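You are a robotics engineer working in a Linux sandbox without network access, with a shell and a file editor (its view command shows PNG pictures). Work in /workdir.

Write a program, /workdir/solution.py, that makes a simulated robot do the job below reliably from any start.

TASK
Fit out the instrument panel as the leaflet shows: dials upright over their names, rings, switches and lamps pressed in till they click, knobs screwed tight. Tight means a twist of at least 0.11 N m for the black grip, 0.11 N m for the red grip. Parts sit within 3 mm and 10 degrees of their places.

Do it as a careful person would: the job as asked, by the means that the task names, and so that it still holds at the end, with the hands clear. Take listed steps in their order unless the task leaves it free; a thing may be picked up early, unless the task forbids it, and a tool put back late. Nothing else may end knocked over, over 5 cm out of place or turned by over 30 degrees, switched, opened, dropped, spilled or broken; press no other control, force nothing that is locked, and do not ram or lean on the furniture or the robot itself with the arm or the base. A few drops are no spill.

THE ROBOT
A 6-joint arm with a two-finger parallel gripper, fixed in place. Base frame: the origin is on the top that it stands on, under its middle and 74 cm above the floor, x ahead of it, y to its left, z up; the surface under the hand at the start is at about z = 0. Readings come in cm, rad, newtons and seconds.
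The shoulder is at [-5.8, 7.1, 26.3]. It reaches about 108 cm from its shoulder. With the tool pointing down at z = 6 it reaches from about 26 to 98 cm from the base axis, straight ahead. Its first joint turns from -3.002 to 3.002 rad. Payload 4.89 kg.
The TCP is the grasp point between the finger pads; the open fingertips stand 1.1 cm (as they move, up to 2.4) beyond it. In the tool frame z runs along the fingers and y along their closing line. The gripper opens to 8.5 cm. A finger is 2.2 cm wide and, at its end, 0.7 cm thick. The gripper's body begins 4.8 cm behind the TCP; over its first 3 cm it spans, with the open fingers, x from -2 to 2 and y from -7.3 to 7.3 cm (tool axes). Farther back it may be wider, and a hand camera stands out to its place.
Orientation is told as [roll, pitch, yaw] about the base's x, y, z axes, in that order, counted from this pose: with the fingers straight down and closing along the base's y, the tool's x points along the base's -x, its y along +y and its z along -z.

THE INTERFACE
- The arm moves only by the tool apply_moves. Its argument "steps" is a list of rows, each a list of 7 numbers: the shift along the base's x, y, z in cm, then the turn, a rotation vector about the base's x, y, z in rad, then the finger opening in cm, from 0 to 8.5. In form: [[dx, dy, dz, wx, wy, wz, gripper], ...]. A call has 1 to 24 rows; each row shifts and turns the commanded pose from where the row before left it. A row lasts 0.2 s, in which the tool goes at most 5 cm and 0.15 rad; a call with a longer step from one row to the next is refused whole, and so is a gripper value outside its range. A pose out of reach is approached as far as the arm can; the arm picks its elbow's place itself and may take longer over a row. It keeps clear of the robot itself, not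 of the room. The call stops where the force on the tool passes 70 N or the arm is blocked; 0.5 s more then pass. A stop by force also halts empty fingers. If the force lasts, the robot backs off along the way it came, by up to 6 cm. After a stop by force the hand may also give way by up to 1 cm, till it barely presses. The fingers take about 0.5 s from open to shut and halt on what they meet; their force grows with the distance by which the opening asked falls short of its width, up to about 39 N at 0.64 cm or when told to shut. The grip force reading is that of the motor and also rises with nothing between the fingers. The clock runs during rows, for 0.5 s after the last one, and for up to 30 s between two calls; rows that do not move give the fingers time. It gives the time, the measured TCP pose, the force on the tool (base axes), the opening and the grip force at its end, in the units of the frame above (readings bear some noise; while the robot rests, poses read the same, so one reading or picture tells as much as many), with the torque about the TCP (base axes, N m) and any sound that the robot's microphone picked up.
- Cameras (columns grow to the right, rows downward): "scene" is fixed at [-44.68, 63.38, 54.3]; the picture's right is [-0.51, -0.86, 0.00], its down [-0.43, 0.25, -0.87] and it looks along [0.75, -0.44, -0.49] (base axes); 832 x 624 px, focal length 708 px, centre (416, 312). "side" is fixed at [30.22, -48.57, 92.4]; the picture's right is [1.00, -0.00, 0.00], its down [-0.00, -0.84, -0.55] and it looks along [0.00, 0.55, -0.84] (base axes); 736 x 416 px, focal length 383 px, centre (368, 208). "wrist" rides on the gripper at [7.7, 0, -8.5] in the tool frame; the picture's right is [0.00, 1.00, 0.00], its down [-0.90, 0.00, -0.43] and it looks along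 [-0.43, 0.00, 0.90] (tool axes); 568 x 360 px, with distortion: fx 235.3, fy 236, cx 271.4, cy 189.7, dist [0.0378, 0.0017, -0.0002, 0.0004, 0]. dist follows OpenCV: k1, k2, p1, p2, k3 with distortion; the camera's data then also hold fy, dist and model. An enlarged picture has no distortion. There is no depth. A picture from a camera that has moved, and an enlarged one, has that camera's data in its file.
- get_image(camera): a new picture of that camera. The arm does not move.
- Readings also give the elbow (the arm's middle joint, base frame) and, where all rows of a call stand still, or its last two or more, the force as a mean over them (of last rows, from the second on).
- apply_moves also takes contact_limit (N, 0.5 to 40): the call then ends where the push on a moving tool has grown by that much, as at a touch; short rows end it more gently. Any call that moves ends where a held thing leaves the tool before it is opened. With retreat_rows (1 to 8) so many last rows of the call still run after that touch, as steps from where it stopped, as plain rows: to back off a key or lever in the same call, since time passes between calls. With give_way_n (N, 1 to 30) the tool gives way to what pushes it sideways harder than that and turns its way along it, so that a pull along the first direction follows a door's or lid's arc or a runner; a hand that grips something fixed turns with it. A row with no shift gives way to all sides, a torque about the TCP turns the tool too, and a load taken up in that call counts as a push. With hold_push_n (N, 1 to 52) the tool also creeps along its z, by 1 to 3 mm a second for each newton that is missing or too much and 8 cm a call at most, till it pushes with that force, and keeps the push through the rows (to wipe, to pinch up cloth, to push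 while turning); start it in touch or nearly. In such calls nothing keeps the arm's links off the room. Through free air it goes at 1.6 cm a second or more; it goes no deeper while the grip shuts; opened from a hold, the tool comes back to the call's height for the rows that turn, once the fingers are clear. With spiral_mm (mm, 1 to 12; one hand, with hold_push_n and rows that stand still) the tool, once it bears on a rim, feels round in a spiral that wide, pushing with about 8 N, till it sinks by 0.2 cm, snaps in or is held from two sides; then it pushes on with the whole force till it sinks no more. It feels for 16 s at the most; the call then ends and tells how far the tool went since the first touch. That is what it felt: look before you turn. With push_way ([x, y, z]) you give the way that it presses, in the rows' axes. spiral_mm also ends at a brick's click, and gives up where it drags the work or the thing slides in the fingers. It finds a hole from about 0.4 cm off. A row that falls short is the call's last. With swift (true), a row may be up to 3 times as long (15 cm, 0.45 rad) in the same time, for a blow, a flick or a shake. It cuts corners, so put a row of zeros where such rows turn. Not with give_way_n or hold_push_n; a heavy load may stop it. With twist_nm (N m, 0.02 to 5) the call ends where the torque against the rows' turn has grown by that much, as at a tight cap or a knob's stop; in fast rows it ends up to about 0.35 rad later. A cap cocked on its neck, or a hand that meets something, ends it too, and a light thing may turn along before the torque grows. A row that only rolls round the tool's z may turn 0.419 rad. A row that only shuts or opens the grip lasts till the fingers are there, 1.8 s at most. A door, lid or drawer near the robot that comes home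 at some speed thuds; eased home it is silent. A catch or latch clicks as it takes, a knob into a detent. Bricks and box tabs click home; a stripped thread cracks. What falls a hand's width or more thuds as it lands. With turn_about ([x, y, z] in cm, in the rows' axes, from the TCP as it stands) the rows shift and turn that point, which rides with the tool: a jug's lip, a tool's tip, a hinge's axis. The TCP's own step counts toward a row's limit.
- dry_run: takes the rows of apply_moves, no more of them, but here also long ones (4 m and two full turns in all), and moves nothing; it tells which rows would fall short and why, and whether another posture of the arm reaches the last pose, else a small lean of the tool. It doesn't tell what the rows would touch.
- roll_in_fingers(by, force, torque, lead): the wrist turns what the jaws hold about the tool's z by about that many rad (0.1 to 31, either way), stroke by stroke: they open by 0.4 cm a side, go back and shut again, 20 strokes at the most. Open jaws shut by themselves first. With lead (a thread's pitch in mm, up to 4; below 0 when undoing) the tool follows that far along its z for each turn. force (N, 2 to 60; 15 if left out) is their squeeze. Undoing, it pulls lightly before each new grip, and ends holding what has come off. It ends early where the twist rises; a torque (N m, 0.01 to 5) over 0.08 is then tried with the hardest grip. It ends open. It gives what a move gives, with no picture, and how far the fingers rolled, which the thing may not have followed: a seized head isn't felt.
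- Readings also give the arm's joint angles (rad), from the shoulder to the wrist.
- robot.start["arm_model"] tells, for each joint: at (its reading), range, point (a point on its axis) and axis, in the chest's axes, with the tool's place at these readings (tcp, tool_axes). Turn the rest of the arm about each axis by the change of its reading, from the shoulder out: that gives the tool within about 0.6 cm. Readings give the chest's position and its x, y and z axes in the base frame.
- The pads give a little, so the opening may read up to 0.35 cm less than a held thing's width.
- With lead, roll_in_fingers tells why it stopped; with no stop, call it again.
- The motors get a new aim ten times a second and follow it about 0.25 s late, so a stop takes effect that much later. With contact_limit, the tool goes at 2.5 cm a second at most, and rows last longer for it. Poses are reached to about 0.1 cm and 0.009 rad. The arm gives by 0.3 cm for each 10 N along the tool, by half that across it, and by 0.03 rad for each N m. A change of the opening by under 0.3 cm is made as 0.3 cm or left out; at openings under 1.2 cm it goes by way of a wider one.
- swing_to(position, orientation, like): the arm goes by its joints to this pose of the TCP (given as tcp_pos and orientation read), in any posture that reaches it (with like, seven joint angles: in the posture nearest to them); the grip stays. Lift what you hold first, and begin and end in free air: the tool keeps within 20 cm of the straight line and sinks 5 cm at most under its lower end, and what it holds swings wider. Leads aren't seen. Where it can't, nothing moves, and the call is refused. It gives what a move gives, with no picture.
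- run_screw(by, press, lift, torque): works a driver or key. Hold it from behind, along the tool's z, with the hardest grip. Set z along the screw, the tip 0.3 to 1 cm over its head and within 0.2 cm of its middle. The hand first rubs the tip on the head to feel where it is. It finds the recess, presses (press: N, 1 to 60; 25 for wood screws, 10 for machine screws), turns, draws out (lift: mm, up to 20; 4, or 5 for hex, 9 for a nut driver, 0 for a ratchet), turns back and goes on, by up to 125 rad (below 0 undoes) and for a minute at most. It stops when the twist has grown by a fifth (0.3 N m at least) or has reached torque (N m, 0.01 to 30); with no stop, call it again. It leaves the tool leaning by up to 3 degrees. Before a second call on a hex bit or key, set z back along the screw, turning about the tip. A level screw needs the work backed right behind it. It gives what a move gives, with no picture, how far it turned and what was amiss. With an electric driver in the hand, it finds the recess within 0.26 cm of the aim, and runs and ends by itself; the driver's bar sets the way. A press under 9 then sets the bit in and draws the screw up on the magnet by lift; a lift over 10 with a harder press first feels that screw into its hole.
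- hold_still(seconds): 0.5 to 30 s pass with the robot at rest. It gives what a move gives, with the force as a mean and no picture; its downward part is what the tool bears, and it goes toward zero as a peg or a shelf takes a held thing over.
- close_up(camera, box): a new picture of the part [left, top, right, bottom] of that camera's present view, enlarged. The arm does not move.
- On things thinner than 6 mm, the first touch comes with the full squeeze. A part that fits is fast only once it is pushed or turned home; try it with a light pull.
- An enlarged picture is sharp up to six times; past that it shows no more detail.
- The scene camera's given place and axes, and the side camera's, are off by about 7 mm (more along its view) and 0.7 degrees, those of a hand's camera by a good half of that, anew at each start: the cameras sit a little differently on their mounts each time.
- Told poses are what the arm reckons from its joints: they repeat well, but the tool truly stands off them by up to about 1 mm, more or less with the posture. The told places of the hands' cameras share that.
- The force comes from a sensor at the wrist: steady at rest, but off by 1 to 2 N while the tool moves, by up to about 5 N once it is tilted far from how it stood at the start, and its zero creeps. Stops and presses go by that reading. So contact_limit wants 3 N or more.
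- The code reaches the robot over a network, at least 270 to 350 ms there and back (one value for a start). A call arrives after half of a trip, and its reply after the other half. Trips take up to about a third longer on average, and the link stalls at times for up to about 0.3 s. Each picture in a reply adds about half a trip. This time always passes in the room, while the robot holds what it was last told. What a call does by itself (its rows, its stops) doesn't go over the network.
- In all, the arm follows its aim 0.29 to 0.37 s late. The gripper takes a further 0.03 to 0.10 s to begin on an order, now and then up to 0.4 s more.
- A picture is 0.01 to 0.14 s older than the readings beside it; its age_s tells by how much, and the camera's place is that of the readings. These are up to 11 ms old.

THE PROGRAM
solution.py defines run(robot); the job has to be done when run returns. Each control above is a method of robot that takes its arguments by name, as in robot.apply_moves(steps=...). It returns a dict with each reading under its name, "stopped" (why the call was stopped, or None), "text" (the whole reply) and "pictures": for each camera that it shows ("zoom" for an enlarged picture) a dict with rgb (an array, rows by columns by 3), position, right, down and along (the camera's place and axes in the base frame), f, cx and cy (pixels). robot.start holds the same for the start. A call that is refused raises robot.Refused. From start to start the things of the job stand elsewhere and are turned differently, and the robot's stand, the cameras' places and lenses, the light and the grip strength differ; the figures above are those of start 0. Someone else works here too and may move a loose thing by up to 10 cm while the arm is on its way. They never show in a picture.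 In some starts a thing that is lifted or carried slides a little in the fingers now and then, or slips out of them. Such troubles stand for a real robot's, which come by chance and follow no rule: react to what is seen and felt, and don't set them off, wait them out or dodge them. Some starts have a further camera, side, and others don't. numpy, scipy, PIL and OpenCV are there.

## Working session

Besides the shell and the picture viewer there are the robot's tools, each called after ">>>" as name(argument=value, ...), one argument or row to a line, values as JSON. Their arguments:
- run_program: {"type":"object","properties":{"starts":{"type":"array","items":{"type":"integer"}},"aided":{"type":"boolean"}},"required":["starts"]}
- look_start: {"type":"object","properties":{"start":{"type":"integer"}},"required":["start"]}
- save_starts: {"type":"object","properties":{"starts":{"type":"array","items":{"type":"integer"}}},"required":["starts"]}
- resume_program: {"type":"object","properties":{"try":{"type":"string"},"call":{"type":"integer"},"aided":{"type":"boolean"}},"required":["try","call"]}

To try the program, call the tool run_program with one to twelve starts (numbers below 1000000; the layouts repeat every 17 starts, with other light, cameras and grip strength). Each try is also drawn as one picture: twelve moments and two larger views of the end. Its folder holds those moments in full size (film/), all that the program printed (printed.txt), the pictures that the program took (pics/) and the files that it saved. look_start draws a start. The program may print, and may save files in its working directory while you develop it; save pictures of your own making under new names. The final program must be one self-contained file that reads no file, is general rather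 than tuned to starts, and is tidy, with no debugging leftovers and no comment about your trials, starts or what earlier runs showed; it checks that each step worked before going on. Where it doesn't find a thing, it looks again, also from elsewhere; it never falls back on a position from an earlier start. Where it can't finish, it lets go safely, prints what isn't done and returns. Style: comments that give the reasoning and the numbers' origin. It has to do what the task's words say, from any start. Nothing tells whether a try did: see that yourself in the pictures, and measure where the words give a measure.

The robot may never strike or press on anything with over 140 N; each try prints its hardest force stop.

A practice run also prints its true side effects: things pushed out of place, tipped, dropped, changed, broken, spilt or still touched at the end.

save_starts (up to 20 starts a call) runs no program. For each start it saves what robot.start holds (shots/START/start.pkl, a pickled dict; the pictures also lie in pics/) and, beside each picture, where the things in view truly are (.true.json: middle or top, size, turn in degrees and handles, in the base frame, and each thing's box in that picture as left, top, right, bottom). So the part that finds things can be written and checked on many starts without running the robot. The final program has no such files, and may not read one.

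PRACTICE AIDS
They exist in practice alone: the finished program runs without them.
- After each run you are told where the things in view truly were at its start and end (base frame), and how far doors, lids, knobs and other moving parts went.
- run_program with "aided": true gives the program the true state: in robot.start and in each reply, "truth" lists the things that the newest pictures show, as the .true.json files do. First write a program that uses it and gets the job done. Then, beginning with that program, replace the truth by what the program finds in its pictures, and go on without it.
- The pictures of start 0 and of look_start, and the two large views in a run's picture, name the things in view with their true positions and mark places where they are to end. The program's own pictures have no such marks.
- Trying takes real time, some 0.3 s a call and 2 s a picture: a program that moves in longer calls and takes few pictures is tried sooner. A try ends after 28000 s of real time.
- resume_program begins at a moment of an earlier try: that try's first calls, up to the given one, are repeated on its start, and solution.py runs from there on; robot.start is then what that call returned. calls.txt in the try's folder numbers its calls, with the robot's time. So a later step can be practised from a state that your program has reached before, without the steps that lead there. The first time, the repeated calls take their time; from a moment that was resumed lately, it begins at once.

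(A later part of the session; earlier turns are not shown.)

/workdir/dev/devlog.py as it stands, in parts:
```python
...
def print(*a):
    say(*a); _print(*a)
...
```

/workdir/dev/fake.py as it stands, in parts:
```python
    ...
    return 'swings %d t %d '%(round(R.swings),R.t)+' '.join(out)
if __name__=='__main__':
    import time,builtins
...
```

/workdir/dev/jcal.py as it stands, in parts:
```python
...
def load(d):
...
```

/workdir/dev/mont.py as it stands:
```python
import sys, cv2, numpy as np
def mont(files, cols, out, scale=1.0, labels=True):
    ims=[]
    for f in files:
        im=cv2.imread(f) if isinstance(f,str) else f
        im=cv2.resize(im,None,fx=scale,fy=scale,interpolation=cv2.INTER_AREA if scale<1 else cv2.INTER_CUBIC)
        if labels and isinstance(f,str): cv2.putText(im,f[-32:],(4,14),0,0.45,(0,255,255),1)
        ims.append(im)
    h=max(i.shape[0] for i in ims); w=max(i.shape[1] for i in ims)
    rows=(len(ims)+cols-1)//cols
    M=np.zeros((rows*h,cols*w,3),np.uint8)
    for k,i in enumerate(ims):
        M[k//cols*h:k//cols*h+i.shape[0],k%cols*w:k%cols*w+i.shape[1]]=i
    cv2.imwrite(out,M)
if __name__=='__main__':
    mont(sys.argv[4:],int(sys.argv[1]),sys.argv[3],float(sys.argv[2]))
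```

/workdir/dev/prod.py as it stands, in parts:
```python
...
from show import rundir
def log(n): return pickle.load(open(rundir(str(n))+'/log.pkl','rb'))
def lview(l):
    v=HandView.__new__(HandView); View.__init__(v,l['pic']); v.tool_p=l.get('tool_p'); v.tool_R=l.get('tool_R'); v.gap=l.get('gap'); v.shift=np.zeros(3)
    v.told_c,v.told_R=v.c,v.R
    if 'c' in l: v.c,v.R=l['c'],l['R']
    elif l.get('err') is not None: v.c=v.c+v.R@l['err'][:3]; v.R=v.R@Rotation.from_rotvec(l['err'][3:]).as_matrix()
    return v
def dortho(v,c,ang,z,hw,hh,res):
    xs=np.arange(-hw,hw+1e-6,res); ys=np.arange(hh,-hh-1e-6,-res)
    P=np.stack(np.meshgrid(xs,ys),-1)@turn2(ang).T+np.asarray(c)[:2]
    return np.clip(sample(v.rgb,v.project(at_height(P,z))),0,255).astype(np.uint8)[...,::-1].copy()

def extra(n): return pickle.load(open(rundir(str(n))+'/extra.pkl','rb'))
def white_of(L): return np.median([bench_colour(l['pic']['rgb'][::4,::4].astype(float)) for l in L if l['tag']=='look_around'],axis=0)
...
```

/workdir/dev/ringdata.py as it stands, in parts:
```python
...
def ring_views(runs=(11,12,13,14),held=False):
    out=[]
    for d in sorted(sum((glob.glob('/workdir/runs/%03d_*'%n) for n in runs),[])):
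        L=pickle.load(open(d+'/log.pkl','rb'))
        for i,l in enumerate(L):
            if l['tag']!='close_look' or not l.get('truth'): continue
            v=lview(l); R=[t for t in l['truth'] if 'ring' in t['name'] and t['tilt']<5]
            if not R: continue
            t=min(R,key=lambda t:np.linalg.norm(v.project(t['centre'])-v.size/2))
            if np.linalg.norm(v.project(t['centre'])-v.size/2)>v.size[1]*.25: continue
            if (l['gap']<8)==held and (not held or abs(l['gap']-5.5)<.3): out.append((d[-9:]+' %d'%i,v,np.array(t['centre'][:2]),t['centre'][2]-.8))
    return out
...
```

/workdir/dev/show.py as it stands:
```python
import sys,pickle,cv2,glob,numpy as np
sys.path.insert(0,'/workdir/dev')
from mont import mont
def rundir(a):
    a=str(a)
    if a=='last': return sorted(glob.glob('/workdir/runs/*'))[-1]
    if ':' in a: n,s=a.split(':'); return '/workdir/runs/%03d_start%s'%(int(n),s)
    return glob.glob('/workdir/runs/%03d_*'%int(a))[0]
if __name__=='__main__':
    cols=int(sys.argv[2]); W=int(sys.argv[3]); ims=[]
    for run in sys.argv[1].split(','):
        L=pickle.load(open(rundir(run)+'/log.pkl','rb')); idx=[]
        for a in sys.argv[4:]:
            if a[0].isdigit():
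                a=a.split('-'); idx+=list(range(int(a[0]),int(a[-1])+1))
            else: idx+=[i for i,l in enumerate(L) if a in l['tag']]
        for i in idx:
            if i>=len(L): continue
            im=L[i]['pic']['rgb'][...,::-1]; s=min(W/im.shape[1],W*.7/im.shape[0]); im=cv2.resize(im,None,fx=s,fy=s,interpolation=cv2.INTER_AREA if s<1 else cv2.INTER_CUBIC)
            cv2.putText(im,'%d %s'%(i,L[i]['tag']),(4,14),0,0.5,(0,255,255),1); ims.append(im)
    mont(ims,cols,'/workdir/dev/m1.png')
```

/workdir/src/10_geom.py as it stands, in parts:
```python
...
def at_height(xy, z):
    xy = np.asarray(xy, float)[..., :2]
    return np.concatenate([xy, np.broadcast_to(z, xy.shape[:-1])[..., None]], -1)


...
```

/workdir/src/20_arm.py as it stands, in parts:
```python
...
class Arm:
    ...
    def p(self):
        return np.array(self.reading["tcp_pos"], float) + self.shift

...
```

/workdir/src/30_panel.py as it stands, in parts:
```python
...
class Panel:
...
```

>>> run_program(
  starts=[1,2,3,5,7,9],
  aided=true,
)

```text
start 1: the program ran to its end; ended at 967 s after 589 calls; force stops 0; side effects: none; picture: runs/033_start1/film.png
truly, at the start (base frame, cm): fuel gauge middle [39.7, 31.5, 1.7], turned -77.0 degrees; speed gauge middle [18.2, 21.8, 1.7], turned -89.0 degrees; horizon gauge middle [34.3, 42.6, 1.7], turned -80.0 degrees; altitude gauge middle [16.7, 51.8, 1.7], turned -14.0 degrees; engine gauge middle [12.7, 38.9, 1.7], turned -82.0 degrees; starter key middle [43.5, -22.0, 2.6], turned -90.0 degrees; bezel ring middle [19.2, -3.7, 0.8], turned -75.0 degrees; bezel ring middle [22.0, -18.1, 0.8], turned -111.0 degrees; bezel ring middle [13.8, -28.8, 0.8], turned -97.0 degrees; bezel ring middle [35.2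, -14.0, 0.8], turned -81.0 degrees; bezel ring middle [26.8, -27.9, 0.8], turned -81.0 degrees; toggle middle [43.5, 46.5, 2.6], turned -90.0 degrees; toggle middle [43.5, 42.0, 2.6], turned -90.0 degrees; toggle middle [43.5, 37.5, 2.6], turned -90.0 degrees; red lens middle [43.5, -26.5, 2.4], turned -90.0 degrees; green lens middle [43.5, -17.5, 2.4], turned -90.0 degrees
truly, at the end (base frame, cm): fuel gauge middle [33.7, 23.7, 3.5], turned -89.0 degrees; speed gauge middle [39.5, 17.9, 3.5], turned -90.0 degrees; horizon gauge middle [40.7, 10.0, 3.5], turned -90.0 degrees; altitude gauge middle [39.5, 2.2, 3.5], turned -89.0 degrees; engine gauge middle [33.7, -3.7, 3.5], turned -90.0 degrees; starter key middle [33.0, 5.9, 4.3], turned -7.0 degrees; bezel ring middle [31.6, -3.9, 5.6], turned -75.0 degrees; bezel ring middle [40.7, 10.0, 4.8], turned -21.0 degrees; bezel ring middle [29.7, -20.9, 0.8], turned -29.0 degrees; bezel ring middle [33.7, 23.7, 4.8], turned 54.0 degrees; bezel ring middle [39.5, 17.8, 4.8], turned 9.0 degrees; toggle middle [27.7, 14.5, 5.2], turned -90.0 degrees; toggle middle [28.2, 12.3, 5.3], turned -132.0 degrees; toggle middle [47.3, 31.9, 0.9], turned 150.0 degrees; red lens middle [40.7, -21.5, 1.0], turned -9.0 degrees; green lens middle [36.0, -0.9, 5.0], turned -157.0 degrees
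The panel is fitted out.

start 2: the program ran to its end; ended at 964 s after 607 calls; force stops 0; side effects: none; picture: runs/033_start2/film.png
truly, at the start (base frame, cm): fuel gauge middle [25.8, 36.4, 1.7], turned -45.0 degrees; speed gauge middle [16.3, 32.5, 1.7], turned -53.0 degrees; horizon gauge middle [8.9, 28.0, 1.7], turned -22.0 degrees; altitude gauge middle [-7.3, 27.7, 1.7], turned -27.0 degrees; engine gauge middle [6.9, 43.1, 1.7], turned -68.0 degrees; starter key middle [60.5, 1.1, 2.6], turned -45.0 degrees; bezel ring middle [39.3, -7.5, 0.8], turned -44.0 degrees; bezel ring middle [46.8, -10.9, 0.8], turned -50.0 degrees; bezel ring middle [53.8, -16.7, 0.8], turned -38.0 degrees; bezel ring middle [47.4, 4.7, 0.8], turned -54.0 degrees; bezel ring middle [52.6, -4.2, 0.8], turned -18.0 degrees; toggle middle [12.0, 49.5, 2.6], turned -45.0 degrees; toggle middle [15.2, 46.3, 2.6], turned -45.0 degrees; toggle middle [18.4, 43.1, 2.6], turned -45.0 degrees; red lens middle [63.6, -2.1, 2.4], turned -45.0 degrees; green lens middle [57.3, 4.2, 2.4], turned -45.0 degrees
truly, at the end (base frame, cm): fuel gauge middle [21.2, 26.4, 3.5], turned -45.0 degrees; speed gauge middle [29.5, 26.4, 3.5], turned -45.0 degrees; horizon gauge middle [35.8, 21.7, 3.5], turned -45.0 degrees; altitude gauge middle [40.5, 15.4, 3.5], turned -45.0 degrees; engine gauge middle [40.6, 7.1, 3.5], turned -45.0 degrees; starter key middle [51.5, 7.1, 0.3], turned 22.0 degrees; bezel ring middle [47.7, -8.2, 0.8], turned 11.0 degrees; bezel ring middle [35.9, 21.7, 4.8], turned 25.0 degrees; bezel ring middle [41.8, 13.4, 5.5], turned 28.0 degrees; bezel ring middle [21.2, 26.4, 4.8], turned -54.0 degrees; bezel ring middle [29.5, 26.4,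 4.8], turned -4.0 degrees; toggle middle [21.5, 27.1, 6.5], turned -23.0 degrees; toggle middle [23.0, 19.0, 4.9], turned -9.0 degrees; toggle middle [23.5, 22.0, 4.9], turned 138.0 degrees; red lens middle [36.2, 8.6, 5.0], turned -52.0 degrees; green lens middle [37.8, 11.8, 5.5], turned -8.0 degrees
The panel is fitted out.

start 3: the program ran to its end; ended at 505 s after 318 calls; force stops 0; side effects: none; picture: runs/033_start3/film.png
truly, at the start (base frame, cm): fuel gauge middle [76.3, -28.9, 1.7], turned -153.0 degrees; speed gauge middle [77.0, -11.8, 1.7], turned 164.0 degrees; horizon gauge middle [85.3, -29.4, 1.7], turned 155.0 degrees; altitude gauge middle [98.4, -18.5, 1.7], turned -101.0 degrees; engine gauge middle [89.6, -11.5, 1.7], turned 170.0 degrees; starter key middle [23.0, -38.5, 2.6], turned 180.0 degrees; bezel ring middle [42.2, -8.5, 0.8], turned 145.0 degrees; bezel ring middle [25.2, -10.0, 0.8], turned -148.0 degrees; bezel ring middle [24.8, -20.5, 0.8], turned -143.0 degrees; bezel ring middle [31.0, -30.2, 0.8], turned -175.0 degrees; bezel ring middle [18.0, -30.9, 0.8], turned 159.0 degrees; toggle middle [91.5, -38.5, 2.6], turned 180.0 degrees; toggle middle [87.0, -38.5, 2.6], turned 180.0 degrees; toggle middle [82.5, -38.5, 2.6], turned 180.0 degrees; red lens middle [18.5, -38.5, 2.4], turned 180.0 degrees; green lens middle [27.5, -38.5, 2.4], turned 180.0 degrees
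truly, at the end (base frame, cm): fuel gauge middle [68.7, -28.8, 3.5], turned -180.0 degrees; speed gauge middle [62.8, -34.5, 3.5], turned -180.0 degrees; horizon gauge middle [55.2, -35.7, 4.7], turned 178.0 degrees; altitude gauge middle [59.9, -13.8, 1.7], turned -68.0 degrees; engine gauge middle [41.3, -28.7, 3.5], turned 173.0 degrees; starter key middle [23.0, -38.5, 2.6], turned 180.0 degrees; bezel ring middle [42.6, -11.4, 0.8], turned -51.0 degrees; bezel ring middle [25.2, -10.0, 0.8], turned -148.0 degrees; bezel ring middle [24.8, -20.5, 0.8], turned -143.0 degrees; bezel ring middle [41.3, -28.7, 4.9], turned -152.0 degrees; bezel ring middle [18.0, -30.9, 0.8], turned 159.0 degrees; toggle middle [91.5, -38.5, 2.6], turned 180.0 degrees; toggle middle [87.0, -38.5, 2.6], turned 180.0 degrees; toggle middle [82.5, -38.5, 2.6], turned 180.0 degrees; red lens middle [18.5, -38.5, 2.4], turned 180.0 degrees; green lens middle [27.5, -38.5, 2.4], turned 180.0 degrees
The panel is fitted out.

start 5: the program ran to its end; ended at 506 s after 314 calls; force stops 0; side effects: none; picture: runs/033_start5/film.png
truly, at the start (base frame, cm): fuel gauge middle [37.5, 30.8, 1.7], turned -77.0 degrees; speed gauge middle [15.8, 29.3, 1.7], turned -161.0 degrees; horizon gauge middle [36.9, 40.3, 1.7], turned -89.0 degrees; altitude gauge middle [21.4, 52.2, 1.7], turned -4.0 degrees; engine gauge middle [18.0, 38.5, 1.7], turned -121.0 degrees; starter key middle [43.5, -22.0, 2.6], turned -90.0 degrees; bezel ring middle [18.7, -14.2, 0.8], turned -107.0 degrees; bezel ring middle [24.8, -23.5, 0.8], turned -112.0 degrees; bezel ring middle [24.8, -35.7, 0.8], turned -122.0 degrees; bezel ring middle [33.2, -13.1, 0.8], turned -105.0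 degrees; bezel ring middle [35.4, -26.2, 0.8], turned -104.0 degrees; toggle middle [43.5, 46.5, 2.6], turned -90.0 degrees; toggle middle [43.5, 42.0, 2.6], turned -90.0 degrees; toggle middle [43.5, 37.5, 2.6], turned -90.0 degrees; red lens middle [43.5, -26.5, 2.4], turned -90.0 degrees; green lens middle [43.5, -17.5, 2.4], turned -90.0 degrees
truly, at the end (base frame, cm): fuel gauge middle [33.8, 23.7, 3.5], turned -89.0 degrees; speed gauge middle [39.6, 17.8, 3.5], turned -90.0 degrees; horizon gauge middle [39.9, 18.4, 6.9], turned -91.0 degrees; altitude gauge middle [39.5, 2.2, 3.5], turned -86.0 degrees; engine gauge middle [17.3, 18.5, 1.7], turned -71.0 degrees; starter key middle [43.5, -22.0, 2.6], turned -90.0 degrees; bezel ring middle [18.7, -14.2, 0.8], turned -107.0 degrees; bezel ring middle [24.8, -23.5, 0.8], turned -112.0 degrees; bezel ring middle [24.8, -35.7, 0.8], turned -122.0 degrees; bezel ring middle [33.5, -4.7, 4.8], turned -79.0 degrees; bezel ring middle [35.2, -26.2, 0.8], turned -103.0 degrees; toggle middle [43.5, 46.5, 2.6], turned -90.0 degrees; toggle middle [43.5, 42.0, 2.6], turned -90.0 degrees; toggle middle [43.5, 37.5, 2.6], turned -90.0 degrees; red lens middle [43.5, -26.5, 2.4], turned -90.0 degrees; green lens middle [43.5, -17.5, 2.4], turned -90.0 degrees
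The panel is fitted out.

start 7: the program ran to its end; ended at 539 s after 346 calls; force stops 0; side effects: none; picture: runs/033_start7/film.png
truly, at the start (base frame, cm): fuel gauge middle [25.4, 35.5, 1.7], turned -33.0 degrees; speed gauge middle [10.5, 31.1, 1.7], turned -50.0 degrees; horizon gauge middle [7.5, 40.2, 1.7], turned -56.0 degrees; altitude gauge middle [-10.0, 34.3, 1.7], turned -2.0 degrees; engine gauge middle [0.9, 32.8, 1.7], turned -48.0 degrees; starter key middle [60.5, 1.0, 2.6], turned -45.0 degrees; bezel ring middle [34.1, -6.7, 0.8], turned -53.0 degrees; bezel ring middle [42.4, -11.2, 0.8], turned -27.0 degrees; bezel ring middle [50.2, -25.0, 0.8], turned -28.0 degrees; bezel ring middle [47.1, 1.1, 0.8], turned -44.0 degrees; bezel ring middle [58.9, -6.5, 0.8], turned -59.0 degrees; toggle middle [12.0, 49.5, 2.6], turned -45.0 degrees; toggle middle [15.2, 46.3, 2.6], turned -45.0 degrees; toggle middle [18.4, 43.1, 2.6], turned -45.0 degrees; red lens middle [63.6, -2.1, 2.4], turned -45.0 degrees; green lens middle [57.3, 4.2, 2.4], turned -45.0 degrees
truly, at the end (base frame, cm): fuel gauge middle [21.3, 26.5, 3.5], turned -45.0 degrees; speed gauge middle [29.5, 26.4, 3.5], turned -45.0 degrees; horizon gauge middle [13.3, 39.1, 1.7], turned 117.0 degrees; altitude gauge middle [15.9, 30.6, 1.7], turned 59.0 degrees; engine gauge middle [40.6, 7.1, 3.5], turned -46.0 degrees; starter key middle [60.5, 1.0, 2.6], turned -45.0 degrees; bezel ring middle [33.8, -7.0, 0.8], turned -55.0 degrees; bezel ring middle [32.9, -4.4, 1.9], turned -80.0 degrees; bezel ring middle [50.2, -25.0, 0.8], turned -28.0 degrees; bezel ring middle [31.4, 24.3, 5.5], turned 15.0 degrees; bezel ring middle [58.2, -6.1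, 0.8], turned -62.0 degrees; toggle middle [12.0, 49.5, 2.6], turned -45.0 degrees; toggle middle [15.2, 46.3, 2.6], turned -45.0 degrees; toggle middle [18.4, 43.1, 2.6], turned -45.0 degrees; red lens middle [63.6, -2.1, 2.4], turned -45.0 degrees; green lens middle [57.3, 4.2, 2.4], turned -45.0 degrees
The panel is fitted out.

start 9: the program ran to its end; ended at 506 s after 314 calls; force stops 0; side effects: none; picture: runs/033_start9/film.png
truly, at the start (base frame, cm): fuel gauge middle [18.6, 34.1, 1.7], turned -23.0 degrees; speed gauge middle [0.8, 15.8, 1.7], turned -50.0 degrees; horizon gauge middle [7.3, 23.7, 1.7], turned -49.0 degrees; altitude gauge middle [-9.1, 42.8, 1.7], turned 34.0 degrees; engine gauge middle [6.2, 36.3, 1.7], turned -65.0 degrees; starter key middle [60.5, 1.1, 2.6], turned -45.0 degrees; bezel ring middle [32.8, -9.0, 0.8], turned -65.0 degrees; bezel ring middle [41.5, -20.6, 0.8], turned -16.0 degrees; bezel ring middle [48.3, -13.9, 0.8], turned -43.0 degrees; bezel ring middle [47.1, 3.7, 0.8], turned -80.0 degrees; bezel ring middle [42.5, -5.0, 0.8], turned -44.0 degrees; toggle middle [12.0, 49.5, 2.6], turned -45.0 degrees; toggle middle [15.2, 46.3, 2.6], turned -45.0 degrees; toggle middle [18.4, 43.1, 2.6], turned -45.0 degrees; red lens middle [63.6, -2.1, 2.4], turned -45.0 degrees; green lens middle [57.3, 4.2, 2.4], turned -45.0 degrees
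truly, at the end (base frame, cm): fuel gauge middle [21.3, 26.4, 3.5], turned -44.0 degrees; speed gauge middle [29.5, 26.5, 3.5], turned -45.0 degrees; horizon gauge middle [35.6, 21.8, 4.8], turned -59.0 degrees; altitude gauge middle [27.6, 22.0, 5.7], turned -27.0 degrees; engine gauge middle [12.5, 34.5, 1.7], turned 73.0 degrees; starter key middle [60.5, 1.1, 2.6], turned -45.0 degrees; bezel ring middle [32.8, -9.0, 0.8], turned -65.0 degrees; bezel ring middle [41.5, -20.6, 0.8], turned -16.0 degrees; bezel ring middle [48.4, -14.0, 0.8], turned -44.0 degrees; bezel ring middle [28.8, 16.5, 5.0], turned 91.0 degrees; bezel ring middle [29.7, 21.8, 6.7], turned 51.0 degrees; toggle middle [12.0, 49.5, 2.6], turned -45.0 degrees; toggle middle [15.2, 46.3, 2.6], turned -45.0 degrees; toggle middle [18.4, 43.1, 2.6], turned -45.0 degrees; red lens middle [63.6, -2.1, 2.4], turned -45.0 degrees; green lens middle [57.3, 4.2, 2.4], turned -45.0 degrees
The panel is fitted out.
```

```bash
cd /workdir/dev; cat > drops.py <<'E'
from prod import *
def drops(batch=33):
    out=[]
    for d in sorted(glob.glob('/workdir/runs/%03d_*'%batch)):
        L=pickle.load(open(d+'/log.pkl','rb')); X=pickle.load(open(d+'/extra.pkl','rb')); seen=[]
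        for D in X['drops']:
            T=[t for i in D['ids'] for t in (L[i]['truth'] or [])]
            prev=[t for l in L[:D['ids'][0]] for t in (l.get('truth') or [])]
            c=[t for t in T if t['name']==D['name'] and not any(p['name']==t['name'] and np.allclose(p['centre'],t['centre'],atol=0.11) and p['yaw']==t['yaw'] for p in prev)]
            c=min(c,key=lambda t:np.linalg.norm(np.array(t['centre'][:2])-D['at'][:2])) if c else None
            out.append(dict(D,run=d,L=L,X=X,true=c))
    return out
if __name__=='__main__':
    ims=[]
    for n,D in enumerate(drops()):
        t=D['true']; P=Panel(*D['X']['panel'])
        print(n,D['run'][-6:],D['name'],len(D['ids']),t and (t['centre'],t['size'],'tilt',t['tilt'],'dist %.1f'%np.linalg.norm(np.array(t['centre'][:2])-D['at'][:2])))
        v=lview(D['L'][D['ids'][0]+1]); c=np.array(t['centre']) if t else at_height(D['at'],3)
        im=dortho(v,c[:2],0,c[2],4.5 if t else 9,4.5 if t else 9,0.045 if t else 0.09)[:200,:200].copy()
        cv2.putText(im,'%d %s'%(n,D['name']),(2,12),0,0.4,(0,255,255),1); ims.append(im)
    mont(ims,8,'m1.png')
E
python3 drops.py
```

```text
0 start1 bezel ring 3 ([29.7, -20.9, 0.8], [5.5, 5.4, 1.6], 'tilt', 0, 'dist 5.5')
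1 start1 bezel ring 3 ([31.7, -4.1, 5.6], [5.5, 5.4, 1.6], 'tilt', 18, 'dist 2.2')
2 start1 toggle 3 ([26.8, 14.7, 5.3], [1.7, 2.4, 4.0], 'tilt', 76, 'dist 1.5')
3 start1 toggle 3 ([47.3, 31.9, 0.9], [1.7, 2.4, 4.0], 'tilt', 88, 'dist 21.1')
4 start1 toggle 3 ([28.2, 12.3, 5.3], [1.7, 2.4, 4.0], 'tilt', 76, 'dist 6.8')
5 start1 red lens 3 ([40.7, -21.4, 1.0], [1.9, 1.9, 3.0], 'tilt', 95, 'dist 21.4')
6 start1 green lens 3 ([36.0, -0.9, 5.0], [1.9, 1.9, 3.0], 'tilt', 95, 'dist 6.9')
7 start1 black knob 3 None
8 start1 red knob 3 None
9 start1 starter key 3 ([33.0, 5.9, 4.3], [2.4, 0.6, 4.0], 'tilt', 90, 'dist 1.6')
10 start2 bezel ring 3 ([41.7, 13.4, 5.5], [5.5, 5.4, 1.6], 'tilt', 17, 'dist 2.5')
11 start2 bezel ring 3 ([47.7, -8.2, 0.8], [5.5, 5.4, 1.6], 'tilt', 0, 'dist 14.9')
12 start2 toggle 3 ([21.0, 27.4, 6.5], [1.7, 2.4, 4.0], 'tilt', 76, 'dist 11.5')
13 start2 toggle 3 ([23.0, 19.0, 4.9], [1.7, 2.4, 4.0], 'tilt', 78, 'dist 7.2')
14 start2 toggle 3 ([23.5, 22.0, 4.9], [1.7, 2.4, 4.0], 'tilt', 78, 'dist 14.0')
15 start2 red lens 3 ([36.2, 8.6, 5.0], [1.9, 1.9, 3.0], 'tilt', 95, 'dist 14.1')
16 start2 green lens 3 ([37.8, 11.8, 5.5], [1.9, 1.9, 3.0], 'tilt', 0, 'dist 4.1')
17 start2 black knob 3 None
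18 start2 red knob 3 None
19 start2 starter key 3 ([51.5, 7.1, 0.3], [2.4, 0.6, 4.0], 'tilt', 90, 'dist 10.4')
20 start3 horizon gauge 3 ([55.2, -35.7, 4.7], [4.8, 4.8, 3.4], 'tilt', 15, 'dist 0.3')
21 start3 altitude gauge 3 ([59.9, -13.8, 1.7], [4.8, 4.8, 3.4], 'tilt', 180, 'dist 24.3')
22 start3 engine gauge 3 ([41.3, -28.7, 3.5], [4.8, 4.8, 3.4], 'tilt', 0, 'dist 0.1')
23 start3 bezel ring 3 ([41.3, -28.7, 4.9], [5.5, 5.4, 1.6], 'tilt', 0, 'dist 12.4')
24 start3 bezel ring 3 ([42.6, -11.4, 0.8], [5.5, 5.4, 1.6], 'tilt', 180, 'dist 18.2')
25 start3 black knob 3 None
26 start3 red knob 3 None
27 start5 horizon gauge 3 ([39.9, 18.4, 6.9], [4.8, 4.8, 3.4], 'tilt', 0, 'dist 8.6')
28 start5 altitude gauge 3 ([39.5, 2.2, 3.5], [4.8, 4.8, 3.4], 'tilt', 0, 'dist 0.2')
29 start5 engine gauge 3 ([17.3, 18.5, 1.7], [4.8, 4.8, 3.4], 'tilt', 180, 'dist 16.2')
30 start5 bezel ring 3 ([33.5, -4.7, 4.8], [5.5, 5.4, 1.6], 'tilt', 0, 'dist 5.9')
31 start5 black knob 3 None
32 start5 red knob 3 None
33 start7 horizon gauge 3 ([13.3, 39.1, 1.7], [4.8, 4.8, 3.4], 'tilt', 180, 'dist 20.9')
34 start7 altitude gauge 3 ([15.9, 30.8, 1.7], [4.8, 4.8, 3.4], 'tilt', 180, 'dist 8.9')
35 start7 engine gauge 3 ([40.6, 7.1, 3.5], [4.8, 4.8, 3.4], 'tilt', 0, 'dist 0.2')
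36 start7 bezel ring 3 ([32.9, -4.4, 1.9], [5.5, 5.4, 1.6], 'tilt', 154, 'dist 14.0')
37 start7 bezel ring 3 ([31.4, 24.3, 5.5], [5.5, 5.4, 1.6], 'tilt', 16, 'dist 2.8')
38 start7 black knob 3 None
39 start7 red knob 3 None
40 start9 horizon gauge 3 ([35.6, 21.8, 4.8], [4.8, 4.8, 3.4], 'tilt', 22, 'dist 0.3')
41 start9 altitude gauge 3 ([28.0, 21.7, 5.7], [4.8, 4.8, 3.4], 'tilt', 0, 'dist 14.1')
42 start9 engine gauge 3 ([12.5, 34.5, 1.7], [4.8, 4.8, 3.4], 'tilt', 0, 'dist 18.8')
43 start9 bezel ring 3 ([29.6, 14.7, 5.0], [5.5, 5.4, 1.6], 'tilt', 175, 'dist 14.5')
44 start9 bezel ring 3 ([29.7, 21.8, 6.7], [5.5, 5.4, 1.6], 'tilt', 59, 'dist 4.7')
45 start9 black knob 3 None
46 start9 red knob 3 None
```

View /workdir/dev/m1.png

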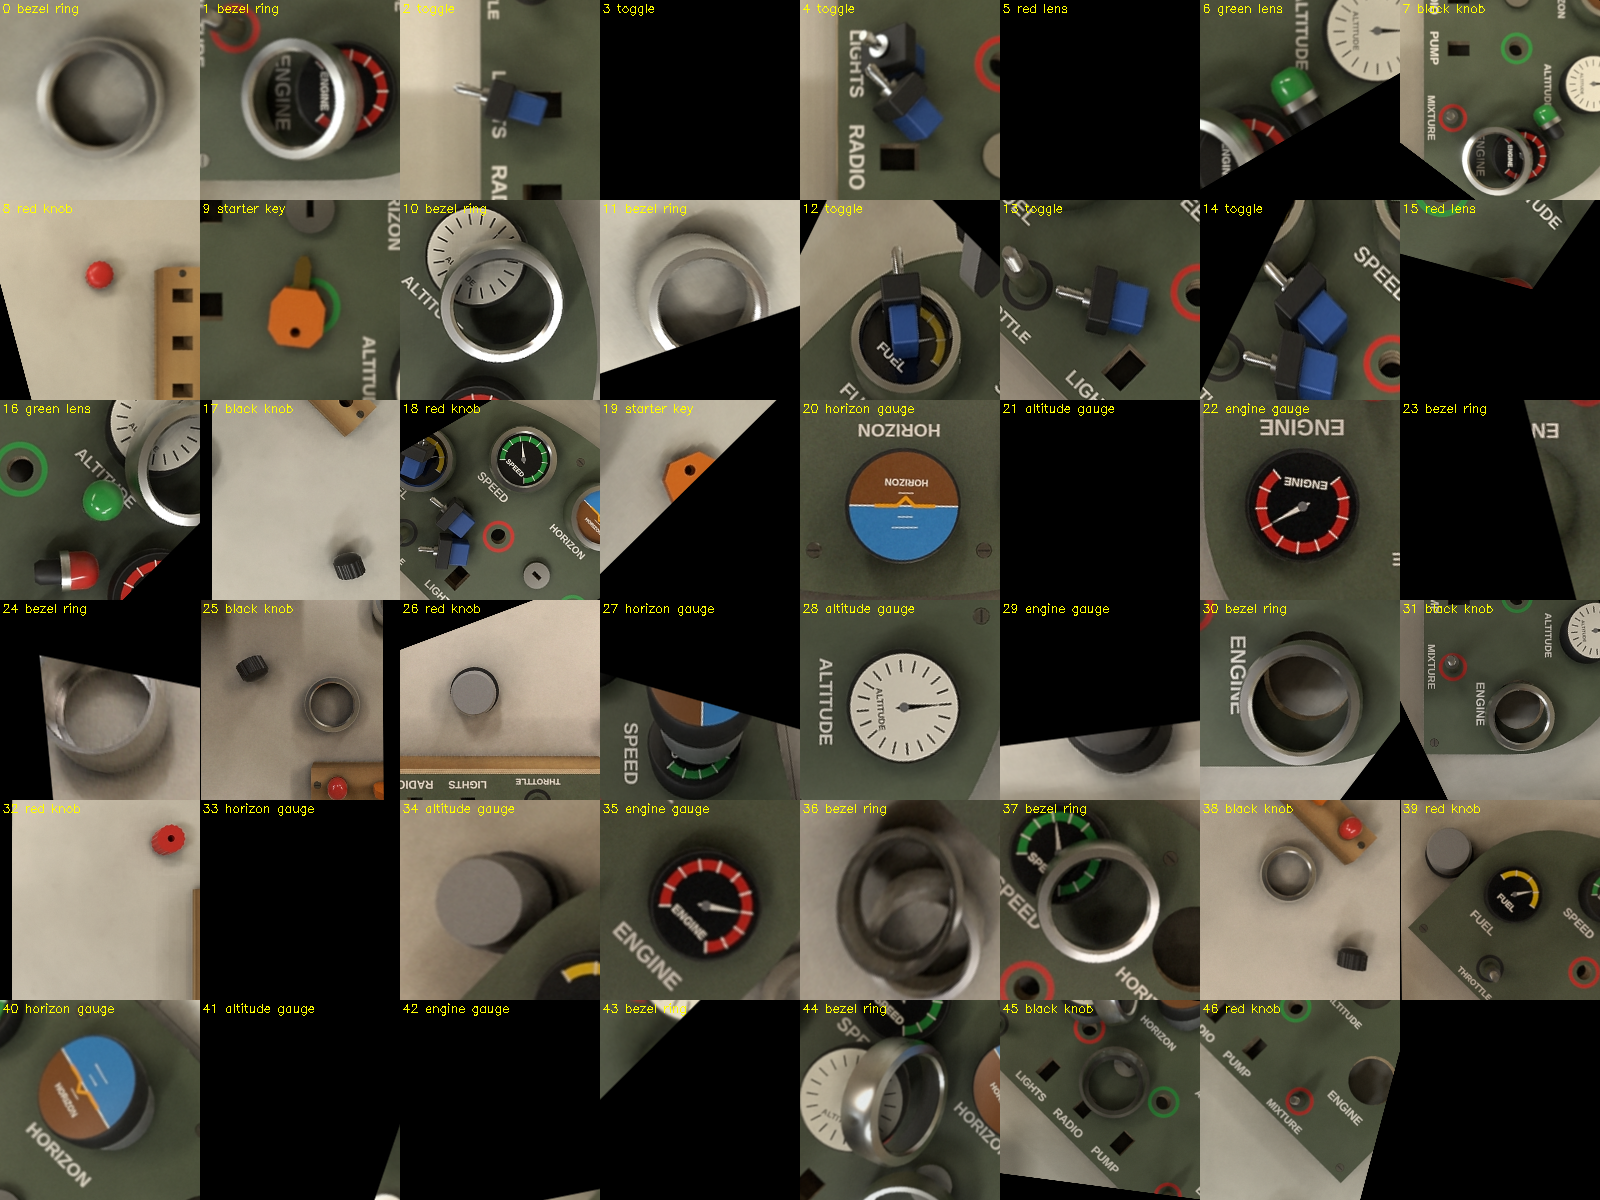

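```bash
cd /workdir; for d in runs/01[5-9]_start* runs/02*_start* runs/03[0-2]_start*; do [ -f $d/short.txt ] && awk -v d=$(basename $d) '/^[a-z]/{step=$1" "$2} /^  in -?[0-9]/{if($2>0.3||$2<-0.2)print d" ["step"]"$0}' $d/short.txt; done | cut -c1-100 | head -50; echo; grep -h "held thing left" -B6 runs/*4008/trace.txt | grep -B6 -A1 "back_out\|/grip" | tail -12 | cut -c1-190
```

```text
017_start2006 [bezel ring]  in -0.21 [0.03 0.03]  
017_start2010 [horizon gauge]  in 0.53 [ 0.07 -0.13] spiral 
017_start2019 [engine gauge]  in 0.65 [0.06 0.18] spiral 
018_start3010 [panel [33.5]  in -2.08 [0.08 0.12]  
019_start4004 [horizon gauge]  in 0.64 [ 0.15 -0.11] spiral 
019_start4007 [engine gauge]  in 0.60 [-0.11 -0.06]  
019_start4007 [toggle 665.6]  in 0.36 [ 0.02 -0.01]  
019_start4009 [red knob]  in 0.34 [-0.03  0.03] spiral 
030_start5017 [red lens]  in 0.40 [-0.01  0.  ]  
030_start5017 [green lens]  in 0.33 [-0.   -0.01]  
030_start5021 [engine gauge]  in 0.76 [-0.04 -0.01] spiral 
030_start5021 [black knob]  in 0.34 [0.02 0.08]  
030_start5022 [toggle 617.2]  in 0.34 [ 0.03 -0.03]  
030_start5023 [toggle 569.9]  in 0.31 [-0.01 -0.01]  
030_start5027 [speed gauge]  in 0.39 [ 0.04 -0.05]  
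030_start5028 [bezel ring]  in 0.44 [-0.25  0.07]  
030_start5028 [bezel ring]  in 0.71 [-0.09 -0.08]  
030_start5031 [toggle 585.1]  in 0.38 [-0.03 -0.04]  
031_start5022 [toggle 799.7]  in 0.37 [ 0.12 -0.01]  
031_start5022 [red lens]  in 0.33 [-0.05  0.  ]  
031_start5028 [bezel ring]  in 0.46 [0.  0.1]  
031_start5028 [bezel ring]  in 0.31 [0.1  0.08]  
031_start6001 [altitude gauge]  in 0.47 [-0.01  0.15]  
031_start6001 [starter key]  in 1.07 [ 0.2  -0.11]  
031_start6011 [toggle 623.1]  in 0.64 [ 0.08 -0.03]  
031_start6011 [starter key]  in 0.48 [-0.13 -0.12]  
032_start6003 [green lens]  in 0.31 [ 0.02 -0.05]  
032_start6005 [bezel ring]  in 1.69 [0.04 0.13]  
032_start6006 [bezel ring]  in -0.24 [-0.12  0.  ]  
032_start6007 [toggle 827.9]  in 0.35 [-0.03 -0.01]  click
032_start6009 [engine gauge]  in 0.75 [-0.06  0.  ] spiral 
032_start6012 [toggle 705.3]  in 0.37 [0.04 0.02]  
032_start6015 [bezel ring]  in 0.35 [-0.01 -0.07]  
032_start6016 [horizon gauge]  in 0.70 [-0.11  0.08]  

    >> stopped in row 2: the held thing left the tool; the commanded pose is now the measured one
--
#515 apply g/settle t 946.1 p [39.25, -33.39, 2.5] o [0.002, 0.002, -2.614] F [0.55, -0.29, 0.16] T [0.03, 0.07, 0.01] gap 3.92 0.2 
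#516 apply g/settle t 947.6 p [39.19, -33.29, 2.51] o [0.002, 0.002, -2.614] F [0.6, -0.4, 0.2] T [0.05, 0.06, 0.0] gap 3.92 0.1 
#517 apply g/settle t 949.0 p [39.23, -33.41, 2.48] o [0.0, 0.002, -2.614] F [0.6, -0.1, 0.5] T [0.0, 0.06, -0.01] gap 3.92 0.1 
#518 apply g/jaws t 950.8 p [39.23, -33.39, 2.48] o [0.0, 0.002, -2.614] F [0.7, -0.06, 0.68] T [-0.03, 0.07, 0.0] gap 2.64 43.6 
#519 apply g/grip t 952.7 p [39.19, -33.26, 4.63] o [0.002, 0.002, -2.614] F [0.2, -0.3, -0.7] T [0.04, 0.02, -0.02] gap 2.64 43.8 
#520 apply g/back_out t 954.2 p [39.24, -33.24, 11.92] o [0.002, 0.002, -2.614] F [0.35, -0.39, 0.29] T [0.07, 0.02, -0.01] gap 0.0 32.7 
    >> stopped in row 4: the held thing left the tool; the commanded pose is now the measured one
```

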